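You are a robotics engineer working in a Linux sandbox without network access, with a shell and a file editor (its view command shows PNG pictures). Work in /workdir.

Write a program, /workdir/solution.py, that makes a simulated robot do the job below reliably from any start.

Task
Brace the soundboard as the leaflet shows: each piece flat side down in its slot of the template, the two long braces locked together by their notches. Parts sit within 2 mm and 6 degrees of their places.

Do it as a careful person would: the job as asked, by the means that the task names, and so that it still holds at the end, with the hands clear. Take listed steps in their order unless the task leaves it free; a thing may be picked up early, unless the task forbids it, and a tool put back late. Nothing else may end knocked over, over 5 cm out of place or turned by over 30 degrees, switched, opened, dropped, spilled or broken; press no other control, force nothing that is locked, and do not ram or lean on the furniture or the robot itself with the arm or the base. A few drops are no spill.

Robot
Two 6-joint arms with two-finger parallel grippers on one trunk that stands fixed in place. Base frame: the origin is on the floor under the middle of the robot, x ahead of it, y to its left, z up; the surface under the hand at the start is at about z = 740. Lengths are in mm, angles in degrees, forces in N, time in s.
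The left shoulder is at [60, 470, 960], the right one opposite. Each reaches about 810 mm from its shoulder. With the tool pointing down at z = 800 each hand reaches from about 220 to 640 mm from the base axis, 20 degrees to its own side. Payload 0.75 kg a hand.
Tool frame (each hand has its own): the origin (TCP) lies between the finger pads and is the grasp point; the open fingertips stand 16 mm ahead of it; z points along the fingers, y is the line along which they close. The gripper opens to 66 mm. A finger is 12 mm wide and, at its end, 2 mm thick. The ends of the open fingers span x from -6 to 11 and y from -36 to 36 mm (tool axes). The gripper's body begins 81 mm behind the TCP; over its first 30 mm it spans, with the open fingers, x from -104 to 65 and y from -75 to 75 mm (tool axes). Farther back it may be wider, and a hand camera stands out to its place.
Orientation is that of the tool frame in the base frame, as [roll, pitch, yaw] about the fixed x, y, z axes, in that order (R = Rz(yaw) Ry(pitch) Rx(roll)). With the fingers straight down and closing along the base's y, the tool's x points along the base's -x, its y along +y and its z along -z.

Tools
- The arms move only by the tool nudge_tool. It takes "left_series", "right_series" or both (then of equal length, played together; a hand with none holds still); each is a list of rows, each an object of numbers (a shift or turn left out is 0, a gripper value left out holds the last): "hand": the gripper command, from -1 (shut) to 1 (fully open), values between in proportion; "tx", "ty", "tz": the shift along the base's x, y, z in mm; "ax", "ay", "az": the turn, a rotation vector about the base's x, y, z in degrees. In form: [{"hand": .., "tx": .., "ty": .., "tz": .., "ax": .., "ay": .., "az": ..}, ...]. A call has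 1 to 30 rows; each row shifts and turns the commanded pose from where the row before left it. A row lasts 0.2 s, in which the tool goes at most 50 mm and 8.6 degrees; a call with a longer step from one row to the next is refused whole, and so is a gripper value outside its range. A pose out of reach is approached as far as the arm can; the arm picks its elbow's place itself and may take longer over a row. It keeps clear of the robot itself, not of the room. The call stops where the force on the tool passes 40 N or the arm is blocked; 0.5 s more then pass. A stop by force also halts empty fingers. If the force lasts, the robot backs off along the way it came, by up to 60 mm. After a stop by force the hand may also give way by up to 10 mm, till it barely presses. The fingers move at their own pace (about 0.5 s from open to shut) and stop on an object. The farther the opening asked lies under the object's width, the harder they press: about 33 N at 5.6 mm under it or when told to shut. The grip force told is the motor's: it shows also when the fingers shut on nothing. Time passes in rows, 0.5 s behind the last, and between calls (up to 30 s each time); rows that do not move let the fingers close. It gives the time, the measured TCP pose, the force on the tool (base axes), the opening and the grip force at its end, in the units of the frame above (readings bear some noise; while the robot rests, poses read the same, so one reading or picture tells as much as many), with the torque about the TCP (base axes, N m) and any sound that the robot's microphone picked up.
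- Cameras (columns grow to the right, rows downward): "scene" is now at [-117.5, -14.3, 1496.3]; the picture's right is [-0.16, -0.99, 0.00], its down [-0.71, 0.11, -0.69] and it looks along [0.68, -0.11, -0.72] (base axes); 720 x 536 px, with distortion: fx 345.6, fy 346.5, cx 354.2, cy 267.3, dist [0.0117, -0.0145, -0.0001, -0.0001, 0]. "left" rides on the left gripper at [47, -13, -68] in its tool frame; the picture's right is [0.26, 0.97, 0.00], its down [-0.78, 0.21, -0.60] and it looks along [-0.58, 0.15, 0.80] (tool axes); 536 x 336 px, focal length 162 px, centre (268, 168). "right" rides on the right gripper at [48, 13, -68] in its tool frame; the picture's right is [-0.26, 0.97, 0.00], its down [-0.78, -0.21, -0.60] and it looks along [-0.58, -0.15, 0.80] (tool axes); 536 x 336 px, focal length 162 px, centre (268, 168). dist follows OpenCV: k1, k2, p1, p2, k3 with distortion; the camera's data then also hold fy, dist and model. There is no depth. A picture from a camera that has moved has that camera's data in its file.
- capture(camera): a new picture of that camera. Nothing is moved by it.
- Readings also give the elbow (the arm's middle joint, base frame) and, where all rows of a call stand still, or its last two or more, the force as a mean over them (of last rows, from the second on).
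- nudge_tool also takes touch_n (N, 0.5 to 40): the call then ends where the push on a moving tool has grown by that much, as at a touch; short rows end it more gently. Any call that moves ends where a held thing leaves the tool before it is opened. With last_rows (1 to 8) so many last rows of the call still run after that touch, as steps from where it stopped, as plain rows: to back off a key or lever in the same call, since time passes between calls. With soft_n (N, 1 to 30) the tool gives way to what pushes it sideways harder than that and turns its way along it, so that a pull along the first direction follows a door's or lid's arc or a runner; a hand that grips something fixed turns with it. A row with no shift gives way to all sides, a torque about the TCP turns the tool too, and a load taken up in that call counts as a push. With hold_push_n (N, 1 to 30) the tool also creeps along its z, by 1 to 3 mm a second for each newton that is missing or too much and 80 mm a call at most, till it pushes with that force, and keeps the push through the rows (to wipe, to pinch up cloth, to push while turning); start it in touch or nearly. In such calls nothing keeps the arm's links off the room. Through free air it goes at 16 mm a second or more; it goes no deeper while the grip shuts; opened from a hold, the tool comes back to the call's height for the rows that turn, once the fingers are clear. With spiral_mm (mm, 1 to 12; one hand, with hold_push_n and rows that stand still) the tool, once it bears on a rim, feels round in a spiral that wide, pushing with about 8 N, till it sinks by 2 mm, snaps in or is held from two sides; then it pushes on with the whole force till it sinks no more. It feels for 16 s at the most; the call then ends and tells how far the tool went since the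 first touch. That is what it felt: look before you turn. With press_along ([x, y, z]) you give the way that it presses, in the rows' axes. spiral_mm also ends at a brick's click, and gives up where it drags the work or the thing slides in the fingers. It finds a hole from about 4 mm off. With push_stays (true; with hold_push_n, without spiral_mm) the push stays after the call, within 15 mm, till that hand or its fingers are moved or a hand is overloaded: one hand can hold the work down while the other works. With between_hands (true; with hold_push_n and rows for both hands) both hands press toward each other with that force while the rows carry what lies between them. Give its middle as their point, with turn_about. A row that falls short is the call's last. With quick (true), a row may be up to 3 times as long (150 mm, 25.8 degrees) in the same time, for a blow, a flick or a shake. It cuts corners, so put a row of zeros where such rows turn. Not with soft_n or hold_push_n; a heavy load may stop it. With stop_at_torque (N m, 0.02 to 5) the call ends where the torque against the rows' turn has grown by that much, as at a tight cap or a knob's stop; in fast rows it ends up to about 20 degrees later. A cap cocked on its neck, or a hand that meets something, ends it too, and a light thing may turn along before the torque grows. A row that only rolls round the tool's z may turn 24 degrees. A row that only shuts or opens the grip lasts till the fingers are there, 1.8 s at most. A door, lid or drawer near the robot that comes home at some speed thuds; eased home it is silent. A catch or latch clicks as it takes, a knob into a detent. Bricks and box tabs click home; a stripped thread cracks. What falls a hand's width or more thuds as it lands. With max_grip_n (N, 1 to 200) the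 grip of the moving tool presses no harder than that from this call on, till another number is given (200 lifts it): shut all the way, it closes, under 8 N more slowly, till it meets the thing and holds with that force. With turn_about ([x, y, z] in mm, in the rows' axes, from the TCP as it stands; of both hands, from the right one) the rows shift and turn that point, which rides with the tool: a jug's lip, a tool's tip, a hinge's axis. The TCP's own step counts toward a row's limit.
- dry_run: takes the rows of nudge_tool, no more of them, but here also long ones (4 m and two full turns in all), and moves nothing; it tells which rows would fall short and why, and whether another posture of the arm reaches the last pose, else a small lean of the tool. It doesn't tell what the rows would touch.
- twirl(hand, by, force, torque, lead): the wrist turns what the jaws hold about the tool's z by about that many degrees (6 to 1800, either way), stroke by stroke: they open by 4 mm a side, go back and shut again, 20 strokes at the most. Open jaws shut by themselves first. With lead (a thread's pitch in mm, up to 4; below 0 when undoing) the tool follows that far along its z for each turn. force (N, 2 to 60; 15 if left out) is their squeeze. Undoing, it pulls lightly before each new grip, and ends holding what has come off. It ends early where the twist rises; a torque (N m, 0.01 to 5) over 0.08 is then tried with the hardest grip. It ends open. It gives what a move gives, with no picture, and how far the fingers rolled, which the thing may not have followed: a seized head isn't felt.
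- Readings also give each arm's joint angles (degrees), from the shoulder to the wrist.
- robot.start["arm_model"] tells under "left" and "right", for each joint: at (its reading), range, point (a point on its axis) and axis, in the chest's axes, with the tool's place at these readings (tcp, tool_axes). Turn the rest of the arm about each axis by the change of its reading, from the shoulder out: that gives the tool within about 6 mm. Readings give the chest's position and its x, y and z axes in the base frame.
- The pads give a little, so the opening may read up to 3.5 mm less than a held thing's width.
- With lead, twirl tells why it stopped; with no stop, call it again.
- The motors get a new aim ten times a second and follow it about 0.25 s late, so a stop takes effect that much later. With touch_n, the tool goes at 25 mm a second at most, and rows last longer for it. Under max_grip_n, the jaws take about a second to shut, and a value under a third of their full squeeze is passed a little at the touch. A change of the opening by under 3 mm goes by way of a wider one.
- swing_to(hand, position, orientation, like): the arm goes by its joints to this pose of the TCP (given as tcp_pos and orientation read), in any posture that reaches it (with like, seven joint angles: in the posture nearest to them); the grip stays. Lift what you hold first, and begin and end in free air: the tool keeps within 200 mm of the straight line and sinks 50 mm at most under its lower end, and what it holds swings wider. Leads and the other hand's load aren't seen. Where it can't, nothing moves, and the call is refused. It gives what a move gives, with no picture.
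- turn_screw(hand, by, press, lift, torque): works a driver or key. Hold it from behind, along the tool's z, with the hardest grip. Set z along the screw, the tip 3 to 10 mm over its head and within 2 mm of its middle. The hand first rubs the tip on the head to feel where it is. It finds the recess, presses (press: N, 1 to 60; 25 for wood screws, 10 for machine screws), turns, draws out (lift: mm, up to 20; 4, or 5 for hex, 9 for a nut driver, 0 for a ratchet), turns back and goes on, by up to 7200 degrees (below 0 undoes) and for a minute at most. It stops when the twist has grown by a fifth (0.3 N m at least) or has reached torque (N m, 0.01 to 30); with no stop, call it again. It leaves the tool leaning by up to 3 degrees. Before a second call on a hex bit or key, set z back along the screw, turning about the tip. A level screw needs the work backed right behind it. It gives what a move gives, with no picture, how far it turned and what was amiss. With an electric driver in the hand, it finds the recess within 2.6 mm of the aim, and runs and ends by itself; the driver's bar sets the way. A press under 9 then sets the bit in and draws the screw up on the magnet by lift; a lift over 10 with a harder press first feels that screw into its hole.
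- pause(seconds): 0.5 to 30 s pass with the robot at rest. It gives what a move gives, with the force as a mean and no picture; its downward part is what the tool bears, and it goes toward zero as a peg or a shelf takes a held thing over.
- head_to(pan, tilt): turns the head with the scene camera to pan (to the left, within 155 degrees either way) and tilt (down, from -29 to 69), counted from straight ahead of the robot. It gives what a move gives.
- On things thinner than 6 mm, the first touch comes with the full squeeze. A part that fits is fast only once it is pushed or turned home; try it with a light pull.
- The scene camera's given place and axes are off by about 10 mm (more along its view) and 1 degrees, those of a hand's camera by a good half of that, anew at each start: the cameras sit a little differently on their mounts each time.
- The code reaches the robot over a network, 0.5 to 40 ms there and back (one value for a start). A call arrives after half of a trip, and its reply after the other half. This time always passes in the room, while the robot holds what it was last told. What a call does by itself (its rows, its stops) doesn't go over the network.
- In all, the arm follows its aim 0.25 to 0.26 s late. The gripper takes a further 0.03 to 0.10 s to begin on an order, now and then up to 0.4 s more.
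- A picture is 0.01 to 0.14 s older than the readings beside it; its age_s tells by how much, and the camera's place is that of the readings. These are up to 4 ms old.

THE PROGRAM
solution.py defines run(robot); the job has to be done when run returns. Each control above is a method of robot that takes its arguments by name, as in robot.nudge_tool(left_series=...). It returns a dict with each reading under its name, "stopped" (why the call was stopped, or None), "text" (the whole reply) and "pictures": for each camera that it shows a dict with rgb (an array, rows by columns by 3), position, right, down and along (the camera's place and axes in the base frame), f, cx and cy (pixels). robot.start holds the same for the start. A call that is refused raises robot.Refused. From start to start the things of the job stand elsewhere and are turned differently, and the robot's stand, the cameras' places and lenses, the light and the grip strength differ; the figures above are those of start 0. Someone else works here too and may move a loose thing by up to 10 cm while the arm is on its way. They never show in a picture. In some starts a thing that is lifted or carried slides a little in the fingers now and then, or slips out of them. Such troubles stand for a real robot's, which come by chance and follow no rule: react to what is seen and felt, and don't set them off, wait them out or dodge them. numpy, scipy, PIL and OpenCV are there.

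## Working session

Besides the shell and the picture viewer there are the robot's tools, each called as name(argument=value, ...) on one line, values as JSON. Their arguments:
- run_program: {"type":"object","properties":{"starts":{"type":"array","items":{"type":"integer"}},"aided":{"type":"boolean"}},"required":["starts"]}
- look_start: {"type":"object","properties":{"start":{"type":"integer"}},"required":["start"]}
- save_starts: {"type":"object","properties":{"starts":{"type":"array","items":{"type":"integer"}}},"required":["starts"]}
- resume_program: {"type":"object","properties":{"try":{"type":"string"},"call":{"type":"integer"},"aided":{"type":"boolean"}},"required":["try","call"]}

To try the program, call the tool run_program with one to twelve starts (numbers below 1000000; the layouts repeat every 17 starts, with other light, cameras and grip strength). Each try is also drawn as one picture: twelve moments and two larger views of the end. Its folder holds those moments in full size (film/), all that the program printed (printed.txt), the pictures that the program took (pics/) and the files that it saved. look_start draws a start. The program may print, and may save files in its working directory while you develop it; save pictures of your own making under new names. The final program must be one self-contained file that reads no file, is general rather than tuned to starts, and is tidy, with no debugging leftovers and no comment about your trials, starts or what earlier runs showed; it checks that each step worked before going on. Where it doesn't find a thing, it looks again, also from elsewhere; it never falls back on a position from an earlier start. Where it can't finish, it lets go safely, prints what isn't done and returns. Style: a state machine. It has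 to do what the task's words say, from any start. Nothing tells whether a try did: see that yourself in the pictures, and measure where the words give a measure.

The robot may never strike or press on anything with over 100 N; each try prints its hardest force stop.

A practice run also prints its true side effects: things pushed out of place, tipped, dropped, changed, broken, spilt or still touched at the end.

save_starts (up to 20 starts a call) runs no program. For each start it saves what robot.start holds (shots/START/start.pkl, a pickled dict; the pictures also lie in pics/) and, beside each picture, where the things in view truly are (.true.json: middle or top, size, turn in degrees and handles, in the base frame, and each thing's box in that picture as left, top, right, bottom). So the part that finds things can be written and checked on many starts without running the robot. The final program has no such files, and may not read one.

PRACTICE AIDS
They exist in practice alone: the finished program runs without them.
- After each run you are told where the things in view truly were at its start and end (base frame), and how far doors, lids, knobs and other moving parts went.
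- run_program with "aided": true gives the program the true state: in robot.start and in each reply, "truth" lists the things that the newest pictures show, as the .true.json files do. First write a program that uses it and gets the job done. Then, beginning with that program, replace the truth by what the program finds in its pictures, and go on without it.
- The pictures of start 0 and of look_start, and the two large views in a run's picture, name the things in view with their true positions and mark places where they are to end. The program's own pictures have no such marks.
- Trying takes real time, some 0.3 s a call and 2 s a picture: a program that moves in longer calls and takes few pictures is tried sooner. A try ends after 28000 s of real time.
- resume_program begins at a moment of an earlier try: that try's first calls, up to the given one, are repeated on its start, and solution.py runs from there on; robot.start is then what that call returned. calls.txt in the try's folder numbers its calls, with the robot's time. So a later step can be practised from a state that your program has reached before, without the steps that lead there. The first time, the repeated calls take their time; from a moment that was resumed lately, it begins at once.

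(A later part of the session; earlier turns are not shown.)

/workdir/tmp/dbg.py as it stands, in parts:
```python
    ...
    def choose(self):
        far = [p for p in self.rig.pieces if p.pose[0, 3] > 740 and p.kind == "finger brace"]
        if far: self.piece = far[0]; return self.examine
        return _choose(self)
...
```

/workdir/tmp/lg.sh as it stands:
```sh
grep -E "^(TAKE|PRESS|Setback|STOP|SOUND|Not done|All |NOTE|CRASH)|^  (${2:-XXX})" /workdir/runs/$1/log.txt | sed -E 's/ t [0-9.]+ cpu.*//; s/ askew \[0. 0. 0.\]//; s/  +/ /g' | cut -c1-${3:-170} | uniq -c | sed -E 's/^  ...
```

```bash
cd /workdir; for s in 15 6 2; do echo "== $s"; bash tmp/lg.sh 017_start$s "corner|seen|CHECK|drawn" 130 | sed -E 's/ F \[.*//; s/finger brace/fb/g' | head -36; done; grep -n "CHECK" -B1 runs/017_start14/log.txt | head -4 | cut -c1-150
```

```text
== 15
TAKE fb [ 623.9 -422.1 740.1] yaw 108 tilt 0 right along 8 heading 180 pitch 10 open 20 -> far lower fb lean -
 corner 5.4 [-16.2 2.5 8.31 -25.61 -0.75 -0.44]
 corner 5.2 [-15.19 3.06 8.19 -25.39 -0.37 -0.47]
 corner 4.9 [-18.52 4.83 7.9 -24.96 -0.04 -0.75]
 seen [-18.56 5.92 7.96 -25.12 -0.69 -0.45]
Setback: the fb didn't go in
      3 Setback: the fb can't be put in from this grip
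TAKE fb [356.3 -24.1 740.1] yaw -92 tilt 0 right along -8 heading 180 pitch 10 open 20 -> far lower fb lean -2
 corner -1.2 [ 0.12 -0.65 1.57 -29.04 -1.76 0.4 ]
 seen [ 0.07 -0.43 2.11 -29.21 -3.29 0.66]
 CHECK fb side 0.4 [0.51 0.57 2.15 2.21] blur 0.55 share 0.57 2 [ -0.37 -0.1 1.36 -13.54 0.06 0.17]
 CHECK fb side 2.1 [-0.86 -0.7 3.15 3.31] blur 0.34 share 0.89 3 [ -0.46 -1.37 1.22 -34.94 0.27 -0.14]
 CHECK fb side 2.3 [-0.82 -0.59 3.3 3.54] blur 0.27 share 0.94 4 [ -0.48 -1.46 1.36 -36.1 0.42 -0.29]
Setback: the fb isn't seated
TAKE fb [608. -50.7 756.4] yaw 135 tilt 36 right along -8 heading 180 pitch 20 open 31 askew [ 6. -5. -34.] -> far lower
Setback: the fingers missed the fb
STOP 144 nudge_tool stopped in row 4 (right hand): the held thing left the tool; the commanded pose is now the measured one
Setback: the right arm stopped in row 4 (right hand): the held thing left the tool; the commanded pose is now the measured one
Setback: the fb isn't where it should be
TAKE fb [ 610.3 -499.8 740. ] yaw 14 tilt 0 right along -8 heading 0 pitch 10 open 20 -> far lower fb lean 26.
 corner 6.9 [-1.91 3.38 9.79 26.75 1.77 0.86]
 corner 7.1 [-1.14 1.98 10.06 26.22 1.38 0.69]
 corner 6.4 [-0.77 -1.56 9.3 25.42 1.19 0.33]
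 seen [ 0.1 -0.81 7.97 25.46 -1.24 -0.11]
Setback: the fb didn't go in
 corner 7.1 [ 1.97 3.03 9.71 26.55 -1.8 -0.65]
 corner 7.1 [ 0.98 1.54 9.7 26.08 -1.47 -0.69]
 corner 7.1 [ 0.39 1.19 9.63 26.01 -1.14 -0.58]
 seen [-0.93 1.84 9.9 25.88 -0.42 -0.63]
Setback: the fb didn't go in
 corner 3.2 [-0.22 -0.12 6.03 25.78 1.83 0.47]
 corner 2.5 [ 0.47 -1.43 5.41 25.43 1.04 0.42]
 corner 0.8 [ 1.39 -4.11 3.65 24.63 0.97 0.24]
 seen [ 0.98 -4.81 3.89 24.71 1.96 0.4 ]
Setback: the fb didn't go in
 corner 4.0 [ 2.05 -0.31 6.6 25.7 -1.6 -0.79]
== 6
TAKE fb [ 570.3 -285.1 740.1] yaw 166 tilt 0 right along 0 heading 180 pitch 0 open 20 -> [ 362. -139. 740.] lean 0 call
TAKE fb [ 362.7 -139.3 739.9] yaw -91 tilt 0 left along -8 heading 0 pitch 41 open 20 -> far lower fb lean 0.0
 corner -1.1 [ 1.04 -0.31 1.19 13.12 1.33 0.11]
 seen [ 0.71 -0.1 -0.25 0.08 -0.65 -0.18]
 CHECK fb side 0.7 [-0.66 -0.55 -0.18 -0.08] blur 0.68 share 1.00 2 [ 0.64 0.4 -0.37 0.82 0.62 0.48]
TAKE fb [ 624.4 -373. 740. ] yaw 164 tilt 0 right along 0 heading 180 pitch 20 open 20 -> far upper fb lean 13
 corner -0.8 [ 1.25 0.69 1.26 13.28 -1.75 -0.22]
 seen [ 1.7 0.19 1.56 13.32 -3.83 -0.56]
Setback: the fb didn't go in
 corner -0.8 [-2.49 1.16 1.27 13.36 2.13 0.24]
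 seen [-2.75 0.22 1.69 13.58 3.37 0. ]
Setback: the fb didn't go in
 corner 0.1 [ 0.61 1.16 2.17 13.16 -1.47 -0.11]
 corner -0.1 [-0.33 -0.6 1.91 12.86 -1.2 -0.14]
 seen [-1.5 -2.15 2.52 13.14 -0.75 -0.6 ]
Setback: the fb didn't go in
 corner -1.2 [-1.65 1.09 0.86 13.35 1.89 0.34]
 seen [-2.41 0.34 1.61 13.61 2.67 0.19]
Setback: the fb didn't go in
TAKE fb [362.9 -19. 740.1] yaw -89 tilt 0 right along 0 heading 180 pitch 10 open 20 -> far upper fb lean 13.5
 corner -0.5 [ 1.28 0.92 1.6 12.89 -1.69 -0.26]
 seen [ 1.49 0.05 1.69 13.15 -4.19 -0.63]
Setback: the fb didn't go in
 corner 0.3 [-3.65 0.56 2.42 13.32 2.4 0.17]
 corner 0.5 [-2.36 -0.35 2.53 13.05 1.91 0.33]
 corner -0.1 [-0.2 -0.27 2.01 12.98 1.34 0.55]
 seen [ 0.45 -0.14 1.78 12.73 2.93 0.62]
 CHECK fb side 0.8 [-0.13 -0.04 0.05 0.13] blur 0.38 share 1.00 2 [ 0.78 -0.57 0. -0.68 -0.23 0.02]
 CHECK fb side 1.0 [-0.42 -0.37 -0.22 -0.18] blur 0.70 share 1.00 6 [ 1.02 0.18 -0.3 -0.36 -0.25 -0.02]
 CHECK fb side 0.7 [-0.34 -0.31 0.06 0.09] blur 0.61 share 1.00 6 [ 0.73 -0.4 -0.12 -0.28 -0.52 0.07]
All pieces are in their slots.
== 2
Setback: no hand can bring the fb to its slot
TAKE fb [ 615.9 -465.8 740. ] yaw 146 tilt 0 right along 0 heading 180 pitch 10 open 20 -> far lower fb lean -
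 corner 0.2 [ 2.73 -0.34 2.28 -13.31 -1.85 0.41]
 corner 0.3 [ 2.7 -0.2 2.37 -13.31 -1.74 0.32]
 corner 0.3 [ 2.23 -0.11 2.39 -12.91 -1.34 0.21]
 seen [ 2.76 0.25 2.2 -12.98 -0.99 0.33]
Setback: the fb didn't go in
 corner 3.4 [ -2.73 -2.47 5.49 -13.49 2.1 -0.15]
 corner 1.6 [ 0.39 -0.89 3.62 -13.13 1.3 -0.21]
 corner 1.5 [ 0.36 -0.9 3.59 -12.93 1.11 -0.37]
 seen [ 0.91 -0.23 1.87 -13.43 4.31 -0.36]
 CHECK fb side 0.4 [-0.37 -0.28 -0.23 -0.14] blur 0.42 share 1.00 2 [-0.13 -0.43 -0.25 -0.75 0.19 0.02]
Setback: no hand can bring the fb to its slot
TAKE fb [ 494.5 -365.4 739.8] yaw 170 tilt 0 right along 0 heading 180 pitch 0 open 20 -> far upper fb lean 0.
 corner -0.3 [-0.97 0.26 1.77 13.39 1.85 0.28]
 seen [-0.73 -0.21 -0.35 0.04 0.33 -0.03]
 CHECK fb side 0.4 [-0.06 -0.02 0.68 0.72] blur 0.47 share 1.00 2 [-0.34 -0.39 0.33 0.33 -0.96 -0.04]
 CHECK fb side 0.5 [-0.45 -0.31 -0.15 -0.01] blur 0.42 share 1.00 6 [-0.04 -0.47 -0.23 -1.15 0.39 -0.21]
 CHECK fb side 0.4 [-0.33 -0.28 -0.21 -0.16] blur 0.33 share 1.00 6 [-0.39 -0.38 -0.24 -0.98 0.07 0.06]
All pieces are in their slots.
26-  fit011 finger brace [ -0.35  -1.87   1.71 -14.62  -1.34   0.32] sd [0.21 0.24 0.3  1.34 0.85 0.25] hits [20, 41] [39, 58] share 0.63 strain 13 [1
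27:  CHECK finger brace side 2.2 [0.33 1.32 2.1  3.08] blur 0.61 share 0.63 2 [ -0.35  -1.87   1.71 -14.62  -1.34   0.32]
28-  fit012 finger brace [ -0.52  -2.27   0.17 -15.1    0.05   0.17] sd [0.11 0.21 0.16 1.16 0.59 0.23] hits [21, 40, 23] [39, 58, 58] share 0.54 stra
29:  CHECK finger brace side 2.4 [-0.77 -0.72  1.05  1.11] blur 0.44 share 0.54 3 [ -0.52  -2.27   0.17 -15.1    0.05   0.17]
```

```bash
cd /workdir; sed -n 1,14p runs/017_start15/log.txt | cut -c1-200; sed -n 1,6p runs/017_start2/log.txt | cut -c1-200;  cd tmp; python -c "
import cv2
ims=[cv2.imread('../runs/017_start14/fit013.jpg'),cv2.imread('../runs/017_start15/fit004.jpg')]
w=1320
cv2.imwrite('v.png',cv2.vconcat([cv2.resize(i[:,-1320:],(w,420)) for i in ims]))"
```

```text
  fit001 finger brace [-0.16  0.15  0.13 -0.03  0.03 -2.16] sd [1.26 1.58 0.63 0.79 0.29 0.34] hits [58] [58] share 1.00 strain 1 [0]
TAKE finger brace [ 623.9 -422.1  740.1] yaw 108 tilt 0 right along 8 heading 180 pitch 10 open 20 askew [0. 0. 0.] -> far lower finger brace lean -26.0 call 42 t 147.6 cpu 40 wall 203
  fit002 finger brace [-0.23 -0.    0.12 -0.09  0.04  0.11] sd [0.91 1.16 0.59 0.68 0.28 0.25] hits [58, 58] [58, 58] share 1.00 strain 0 [0, 0]
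  grasp    [ 1.12 -2.33  3.02  0.38  0.22  0.05] F [-0.2 -0.8  2.2] open 19.8 call 51
  fit003 finger brace [-0.58 -0.16 -0.18  0.07  0.21 -0.08] sd [1.03 0.27 1.29 0.79 2.75 0.47] hits [7] [7] share 0.70 strain 0 [1]
  fit004 finger brace [-0.31 -0.05 -1.52  0.05  2.38 -0.02] sd [0.69 0.23 1.08 0.79 2.54 0.47] hits [6, 3] [9, 3] share 0.75 strain 2 [1, 1]
  hover    [  2.34  -1.59   9.99 -26.2   -2.37   0.58] F [0.2 0.5 1. ] open 6.1 call 63
  landed   [  2.65  -3.13   9.53 -26.59  -2.39   0.81] F [-6.5 -5.4  1.1] open 6.1 call 64
  corner 5.4 [-16.2    2.5    8.31 -25.61  -0.75  -0.44] F [-2.2 -2.1  1.1] open 6.1 call 65
  corner 5.2 [-15.19   3.06   8.19 -25.39  -0.37  -0.47] F [0.3 1.1 0.7] open 6.1 call 66
  corner 4.9 [-18.52   4.83   7.9  -24.96  -0.04  -0.75] F [-4.1 -3.   0. ] open 6.1 call 67
  fit005 finger brace [ 0.34  0.47  1.04 -0.14 -1.46  0.27] sd [1.01 0.28 1.29 0.79 2.75 0.47] hits [7] [7] share 0.70 strain 2 [1]
  fit006 finger brace [-0.18  0.39  0.5  -0.12 -0.69  0.22] sd [0.98 0.31 1.3  0.79 2.75 0.48] hits [7, 0] [7, 1] share 0.70 strain 2 [1, 1]
  seen     [-18.56   5.92   7.96 -25.12  -0.69  -0.45] F [-4.1 -3.   0. ] open 6.1 call 69
  fit001 finger brace [-0.26 -0.25  0.15  0.25  0.05  0.68] sd [1.51 1.89 0.68 0.94 0.29 0.71] hits [58] [58] share 1.00 strain 0 [0]
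Setback: no hand can bring the finger brace to its slot
  fit002 finger brace [ 0.86 -0.38  0.05 -0.08  0.01  1.04] sd [1.35 1.47 0.63 0.79 0.29 0.34] hits [58] [58] share 1.00 strain 0 [0]
TAKE finger brace [ 615.9 -465.8  740. ] yaw 146 tilt 0 right along 0 heading 180 pitch 10 open 20 askew [0. 0. 0.] -> far lower finger brace lean -13.5 call 48 t 167.8 cpu 44 wall 228
  fit003 finger brace [-0.08  0.26  0.   -0.47 -0.01  0.  ] sd [0.99 1.07 0.58 0.67 0.29 0.24] hits [58, 58] [58, 58] share 1.00 strain 1 [0, 0]
  grasp    [-0.05  0.63  0.31  0.2   0.05  0.07] F [-8.4  0.7  1.6] open 20.6 call 55
```

View /workdir/tmp/v.png

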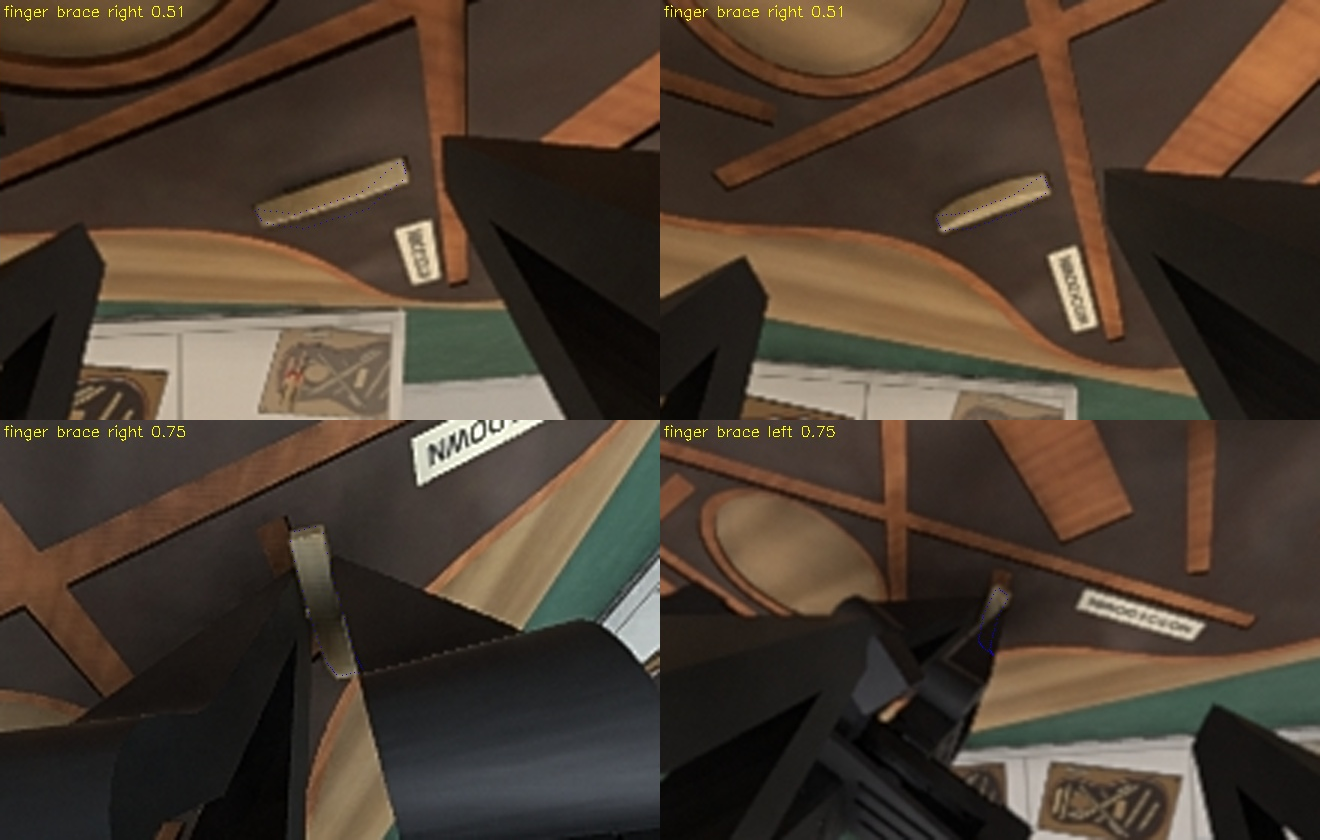

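```bash
cd /workdir && wc -l src/*.py
```

```text
   107 src/a_geo.py
    46 src/b_kin.py
   141 src/c_view.py
   208 src/d_template.py
    95 src/e_solid.py
   225 src/f_piece.py
   280 src/g_arm.py
   153 src/h_bench.py
   187 src/i_rig.py
   179 src/j_plan.py
   314 src/k_skill.py
   200 src/l_job.py
  2135 total
```

```bash
cd /workdir && cat src/k_skill.py
```

```text
# ----------------------------------------------------------------------------
# Finding out exactly how a piece lies
# ----------------------------------------------------------------------------

LYING = spread_of(4, 4, 0.7, 1, 0.3, 4)
ANYHOW = spread_of(4, 4, 4, 8, 5, 5)
IN_HAND = spread_of(3, 0.4, 1.5, 0.8, 3, 0.5)
IN_SLOT = spread_of(2, 2, 2, 5, 2, 2)


class Lost(Trouble):
    """A piece isn't where it was thought to be."""

    def __init__(self, piece):
        super().__init__(f"the {piece.kind} isn't where it should be")


def measure(rig, piece, views, expected, spread):
    """The piece's pose by these views, searched for about the expected one."""
    shape, others = piece.shape, rig.neighbours(piece)
    fit = Fit(shape, views, expected, expected, spread, others)
    for seed in range(2):
        if fit.share > 0.85:
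            break
        start = settle(shape, views, expected, spread * (1 + 2 * seed), seed=seed)[0]
        fit = max(fit, Fit(shape, views, start, expected, spread, others), key=lambda each: each.worth)
    return fit


def sure(fit, piece):
    if fit.share < 0.55:
        raise Lost(piece)
    return fit


def another_view(rig, piece, spread, views):
    """These views and, where there is a place for it, one more from elsewhere."""
    arm = rig.nearest(piece.pose[:3, 3])
    rig.park(rig.other(arm))
    view = rig.view_of(arm, piece, spread, lambda camera: all(norm(camera.eye - other.eye) > 70 for other in views))
    return views + [view] if view else views


def credible(fit, ground):
    """Whether much of the outline shows in two views, round something of wood that is no mere label on the board."""
    shape, hits = fit.shape, sorted(map(len, fit.hits))
    underside = apply(fit.pose, shape.bulk[::2])
    return (fit.worth > 0.65 and hits[-2:][0] > 0.35 * len(shape.points) and shape.merit(fit.views, fit.pose[None])[0] > 0.3
            and np.median(underside[:, 2] - ground.floor[ground.cells(underside)]) > -3)


def hunt(rig, piece, places):
    """Look closely for a piece over these places, however it may lie; whether it is there."""
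    views = []
    for _ in range(3):
        views = another_view(rig, piece, ANYHOW, views)
    found = candidates(piece.shape, views + [rig.scene], places, stances(piece.kind), 4) if views else []
    fits = [fit for fit in (measure(rig, piece, views, pose, ANYHOW) for pose, _ in found) if credible(fit, rig.ground)]
    if fits:
        piece.pose, piece.views = max(fits, key=lambda fit: fit.worth).pose, views
    return bool(fits)


def from_the_side(piece, camera):
    x, y, z = apply(inverse(piece.pose), camera.eye)
    return abs(y) > max(0.6 * z, 1.2 * abs(x))


def examine(rig, piece):
    """Look closely at a piece that stands upright; of a long brace, find which way it lies."""
    arm, notch = rig.nearest(piece.pose[:3, 3]), piece.shape.notch
    rig.park(rig.other(arm))
    view = rig.view_of(arm, piece, LYING, lambda camera: not notch or from_the_side(piece, camera))
    if not view:
        raise Lost(piece)
    fits = [measure(rig, piece, [view], piece.pose @ turn("z", yaw), LYING) for yaw in ((0, 180) if notch else (0,))]
    fit = sure(max(fits, key=lambda each: each.worth), piece)
    piece.pose, piece.views = fit.pose, [view]
    if notch and not any(other.told_apart for other in rig.pieces):
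        tell_apart(rig, piece, arm, fit.views[0])


def tell_apart(rig, piece, arm, view):
    """See whether this long brace has its notch on top or below; the other one is of the other kind."""
    def shows_notch(camera):
        return from_the_side(piece, camera) and camera.sees(notch_pixels(camera, piece.pose)).all()

    if not shows_notch(view):
        view = rig.view_of(arm, piece, LYING, shows_notch)
        if not view:
            raise Trouble("the notch can't be looked at")
        view = sure(measure(rig, piece, [view], piece.pose, spread_of(*[0.01] * 6)), piece).views[0]
    above, below = notch_contrasts(view, piece.pose)
    for other in rig.pieces:
        if other.shape.notch:
            other.kind = "notched long brace" if (above > below) == (other is piece) else "lapped long brace"
            other.told_apart = True


def inspect(rig, arm, second_view=lambda spread: None):
    """Measure how the piece lies in the hand, by the hand's own camera and a second view."""
    piece, own = arm.load, rig.look(arm)
    arm.adopt(own)
    expected = piece.pose = arm.pose @ arm.hold
    fit = measure(rig, piece, [own], expected, IN_HAND)
    view = second_view(fit.spread)
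    if view:
        fit = measure(rig, piece, [own, view], expected, IN_HAND)
    arm.adopt(sure(fit, piece).views[0])
    piece.pose, arm.hold = fit.pose, inverse(arm.pose) @ fit.pose


def seated(rig, piece, goal, views, most_roll):
    """Whether a piece lies flat on the floor of its slot; more views are taken till that is clear."""
    for more in (2, 1, 0):
        fit = measure(rig, piece, views, goal, IN_SLOT)
        along, across, heights, roll = misfit(piece.shape, fit.pose, goal)
        debug_check(piece, fit, goal, max(along, across), heights)
        clear = fit.share > 0.55 and (piece.shape.blur(fit.spread) < 0.75 or not more)
        if clear and max(along, across) < 1.8 and heights[-1] < 1.4 and roll < most_roll:
            piece.pose = goal
            return True
        if more:
            views = another_view(rig, piece, fit.spread if fit.share > 0.55 else IN_SLOT, views)
    piece.pose, piece.views = sure(fit, piece).pose, views
    return False


# ----------------------------------------------------------------------------
# Handling a piece
# ----------------------------------------------------------------------------

def come_over(rig, piece, arm, tool):
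    """Bring a hand over its place on a piece, and measure the piece again with that hand's own camera."""
    rig.park(rig.other(arm))
    rig.travel(arm, raised(piece.pose @ tool, 30))
    spread = ANYHOW if piece.views[1:] else LYING
    fit = sure(measure(rig, piece, piece.views + [rig.look(arm)], piece.pose, spread), piece)
    if len(fit.hits[-1]) < 0.5 * fit.shown[-1]:
        raise Lost(piece)
    arm.adopt(fit.views[-1])
    piece.pose, piece.views = fit.pose, []


def take(rig, piece, move):
    arm, shape = move.grip.arm, piece.shape
    come_over(rig, piece, arm, move.approach.tool)
    tool, relief = piece.pose @ move.approach.tool, rig.relief(piece)
    arm.set_fingers(move.approach.opening)
    sunk = -relief.over(relief.known, apply(tool, finger_points(move.approach.opening))).min()
    arm.glide(raised(tool, 16), within=1.5)
    arm.glide(raised(tool, max(sunk, 0)), pace=4, within=0.9 if shape.thin else 1.3, tries=3)
    if sunk > 0:
        arm.press([(tool, NO_FORCE, 3), (tool, 1.5 * DOWN, 2)])
    debug("grasp", rig, arm, tool)
    if arm.hangs(tool) > max(sunk, 0) + (1.6 if shape.thin else 3):
        raise Trouble(f"something keeps the fingers off the {piece.kind}")
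    arm.set_fingers(0)
    if not arm.grips(shape):
        raise Trouble(f"the fingers missed the {piece.kind}")
    seen = offset(move.approach.tool, inverse(piece.pose) @ arm.pose)
    arm.load, arm.hold = piece, inverse(move.grip.pose @ twist(seen * [1, 0, 1, 0, 1, 0]))
    arm.rise(15)


def let_go(arm, pose):
    """Open the fingers on a piece that will come to rest at this pose, and withdraw."""
    piece = arm.load
    arm.ease()
    arm.set_fingers(piece.shape.width + LEAVING_GAP)
    piece.pose, arm.load = pose, None
    arm.rise(22)
    arm.set_fingers(FULLY_OPEN)


def set_down(rig, arm, pose):
    tool = pose @ inverse(arm.hold)
    rig.park(rig.other(arm))
    rig.travel(arm, raised(tool, 14))
    arm.adopt(rig.look(arm))
    arm.glide(raised(tool, 6), pace=3, within=1.5)
    arm.press([(tool, NO_FORCE, 7), (tool, 2.5 * DOWN, 4)])
    debug("down", rig, arm, pose)
    let_go(arm, pose)


def press_home(rig, piece, goal, arm, touch):
    """Bear on a piece that is nearly in its slot with the shut fingertips, and draw it the rest of the way."""
    come_over(rig, piece, arm, touch.tool)
    tool = piece.pose @ touch.tool
    slide = (apply(goal, touch.spot) - apply(piece.pose, touch.spot)) * [1, 1, 0]
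    arm.set_fingers(0)
    arm.glide(raised(tool, 5), pace=4, within=1)
    drawn = swivelled(tool, slide + 0.7 * unit(slide))
    arm.press([(tool, NO_FORCE, 6), (tool, 3 * DOWN, 3)])
    debug("touch", rig, arm, tool)
    arm.press([(drawn, 3.5 * DOWN + min(norm(slide), 2) * unit(slide), 7), (swivelled(tool, slide), 6 * DOWN, 4)])
    debug("drawn", rig, arm, tool)
    arm.ease()
    arm.rise(22)
    arm.set_fingers(FULLY_OPEN)


class Insertion:
    """Dips a corner of a piece into its slot, slides it into the slot's corner, and lays the piece flat."""

    def __init__(self, rig, move, attempt):
        self.rig, self.arm, self.goal, self.last_lean = rig, move.grip.arm, move.goal, move.lean
        self.shape = self.arm.load.shape
        relief = rig.relief()
        rooms = {way: self.room(way, relief) for way in dips(self.shape, inverse(self.arm.hold), move.lean)}
        ways = [way for way in rooms if rooms[way] > 2] or [way for way in rooms if rooms[way] > -3]
        if not ways:
            raise Trouble(f"the {self.arm.load.kind} can't be put in from this grip")
        pointing = 0 if self.shape.thin else (self.goal @ inverse(self.arm.hold))[:3, 2] @ self.goal[:3, 0]
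        ways.sort(key=lambda way: -min(rooms[way], 25) - 40 * pointing * np.sign(way[1]))
        self.lean, self.pitch = ways[attempt % len(ways)]
        self.along, self.across = np.sign(self.pitch) * self.goal[:3, 0], -np.sign(self.lean) * self.goal[:3, 1]

    def room(self, way, relief):
        """The room that this way of dipping leaves the joints; less where the fingers come close to other pieces."""
        low, high = self.tool(*way, (1, 1), 1), self.tool(*way, (2, 2), 13)
        close = relief.over(relief.known, apply(low, finger_points(self.arm.opening + 3))).min() < -0.5
        return min(self.arm.solve(low)[1], self.arm.solve(high)[1], 1 if close else np.inf)

    def tool(self, lean, pitch, inward=(0, 0), height=0.0):
        at = shift(-np.sign(pitch) * inward[0], np.sign(lean) * inward[1], height)
        return self.goal @ at @ tipped(self.shape, lean, pitch) @ inverse(self.arm.hold)

    def tipped_at(self, inward, height):
        return self.tool(self.lean, self.pitch, inward, height)

    def slid(self, tool, along, across):
        return swivelled(tool, along * self.along + across * self.across)

    def push(self, down, along=0.0, across=0.0):
        return down * DOWN + along * self.along + across * self.across

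    def hover(self, inward, height):
        rig, arm = self.rig, self.arm
        rig.park(rig.other(arm))
        rig.travel(arm, self.tipped_at(inward, height + 7))
        inspect(rig, arm, lambda spread: rig.view_of(rig.other(arm), arm.load, spread))
        arm.glide(self.tipped_at(inward, height + 3), pace=3, within=0.9 if inward[0] else 0.7)
        debug("hover", rig, arm, self.goal)

    def lay_thin(self):
        """Lead one end into the slot's end. The piece then turns flat between the fingers as they come down."""
        arm = self.arm
        self.hover((4, 2.5), SLOT_DEPTH)
        down, cornered = self.tipped_at((4, 2.5), 0.3), self.tool(0, self.pitch)
        arm.press([(down, NO_FORCE, 7), (down, self.push(1.5), 2), (self.slid(down, 0, 3), self.push(1.5, 0, 2), 6),
                   (self.tool(0, self.pitch, (4, 0)), self.push(2, 0, 2), 6), (cornered, self.push(2, 3, 1), 7)])
        debug("corner", self.rig, arm, self.goal)
        if not arm.grips(self.shape):
            raise Trouble(f"the {arm.load.kind} has turned over in the fingers")
        tool = self.tool(0, self.pitch, (THIN_DIP * np.tan(abs(self.pitch) * DEG / 2), 0))
        tool = raised(tool, FLOOR_Z + SLOT_DEPTH - apply(tool, finger_points(arm.opening))[:, 2].min())
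        arm.press([(tool, self.push(4, 2), 9), (tool, self.push(6, 2), 3)])
        debug("flat", self.rig, arm, tool @ arm.hold)

    def into_corner(self):
        """Slide the low corner to the slot's end and to its side, and farther while the piece hangs on the rim."""
        arm = self.arm
        self.hover((3, 1.8), SLOT_DEPTH)
        down = self.tipped_at((3, 1.8), 0.3)
        arm.press([(down, NO_FORCE, 7), (down, self.push(2.5), 3)])
        debug("landed", self.rig, arm, self.goal)
        for more in (0, 1.5, 3):
            arm.press([(self.slid(down, 1.5 * more, 2 + more), self.push(3, 0, 2.5), 5),
                       (self.slid(down, 3.3 + more, 2 + more), self.push(3, 2.5, 1.5), 6)])
            debug("corner %.1f" % arm.hangs(down), self.rig, arm, self.goal)
            if arm.hangs(down) < 0:
                break

    def over_notch(self):
        """Lead the lapped brace into the other's notch, and feel along in short steps till its own takes."""
        arm = self.arm
        self.hover((0, 1.2), 2 * NOTCH_DEPTH)
        down = self.tipped_at((0, 1.2), 2)
        arm.press([(down, NO_FORCE, 15)])
        for along in (0, 0.8, 1.6, 0, -0.8, -1.6, -2.4, -3.2, 0, 1.6, 2.4, 3.2):
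            arm.press([(self.slid(down, along, 1.2), self.push(2, 0.5 * along, 1.5), 4)])
            debug("notch %.1f" % along, self.rig, arm, self.goal)
            if arm.hangs(down) < 2.5:
                self.along = np.zeros(3)
                return
        raise Trouble("the notches don't meet")

    def is_in(self):
        """Whether the low edge is seen inside the slot, so that the piece may be let go."""
        rig, arm = self.rig, self.arm
        inspect(rig, arm, lambda spread: rig.look(rig.other(arm)))
        debug("seen", rig, arm, self.goal)
        along, across, heights, _ = misfit(self.shape, arm.load.pose, self.goal)
        if self.last_lean:
            return heights[0] < 1.2 and along < 1.5 and across < 1.8 + abs(self.last_lean) / 25
        return heights[-1] < 2 and max(along, across) < 1.8

    def run(self):
        if self.shape.thin:
            self.lay_thin()
            return True
        if self.shape.notch == "down":
            self.over_notch()
        else:
            self.into_corner()
        if not self.last_lean:
            flat = self.tool(0, 0)
            self.arm.press([(flat, self.push(5, 1, 1.5), 8), (flat, self.push(6), 3)])
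            debug("flat", self.rig, self.arm, self.goal)
        return self.shape.notch == "down" or self.is_in()
```

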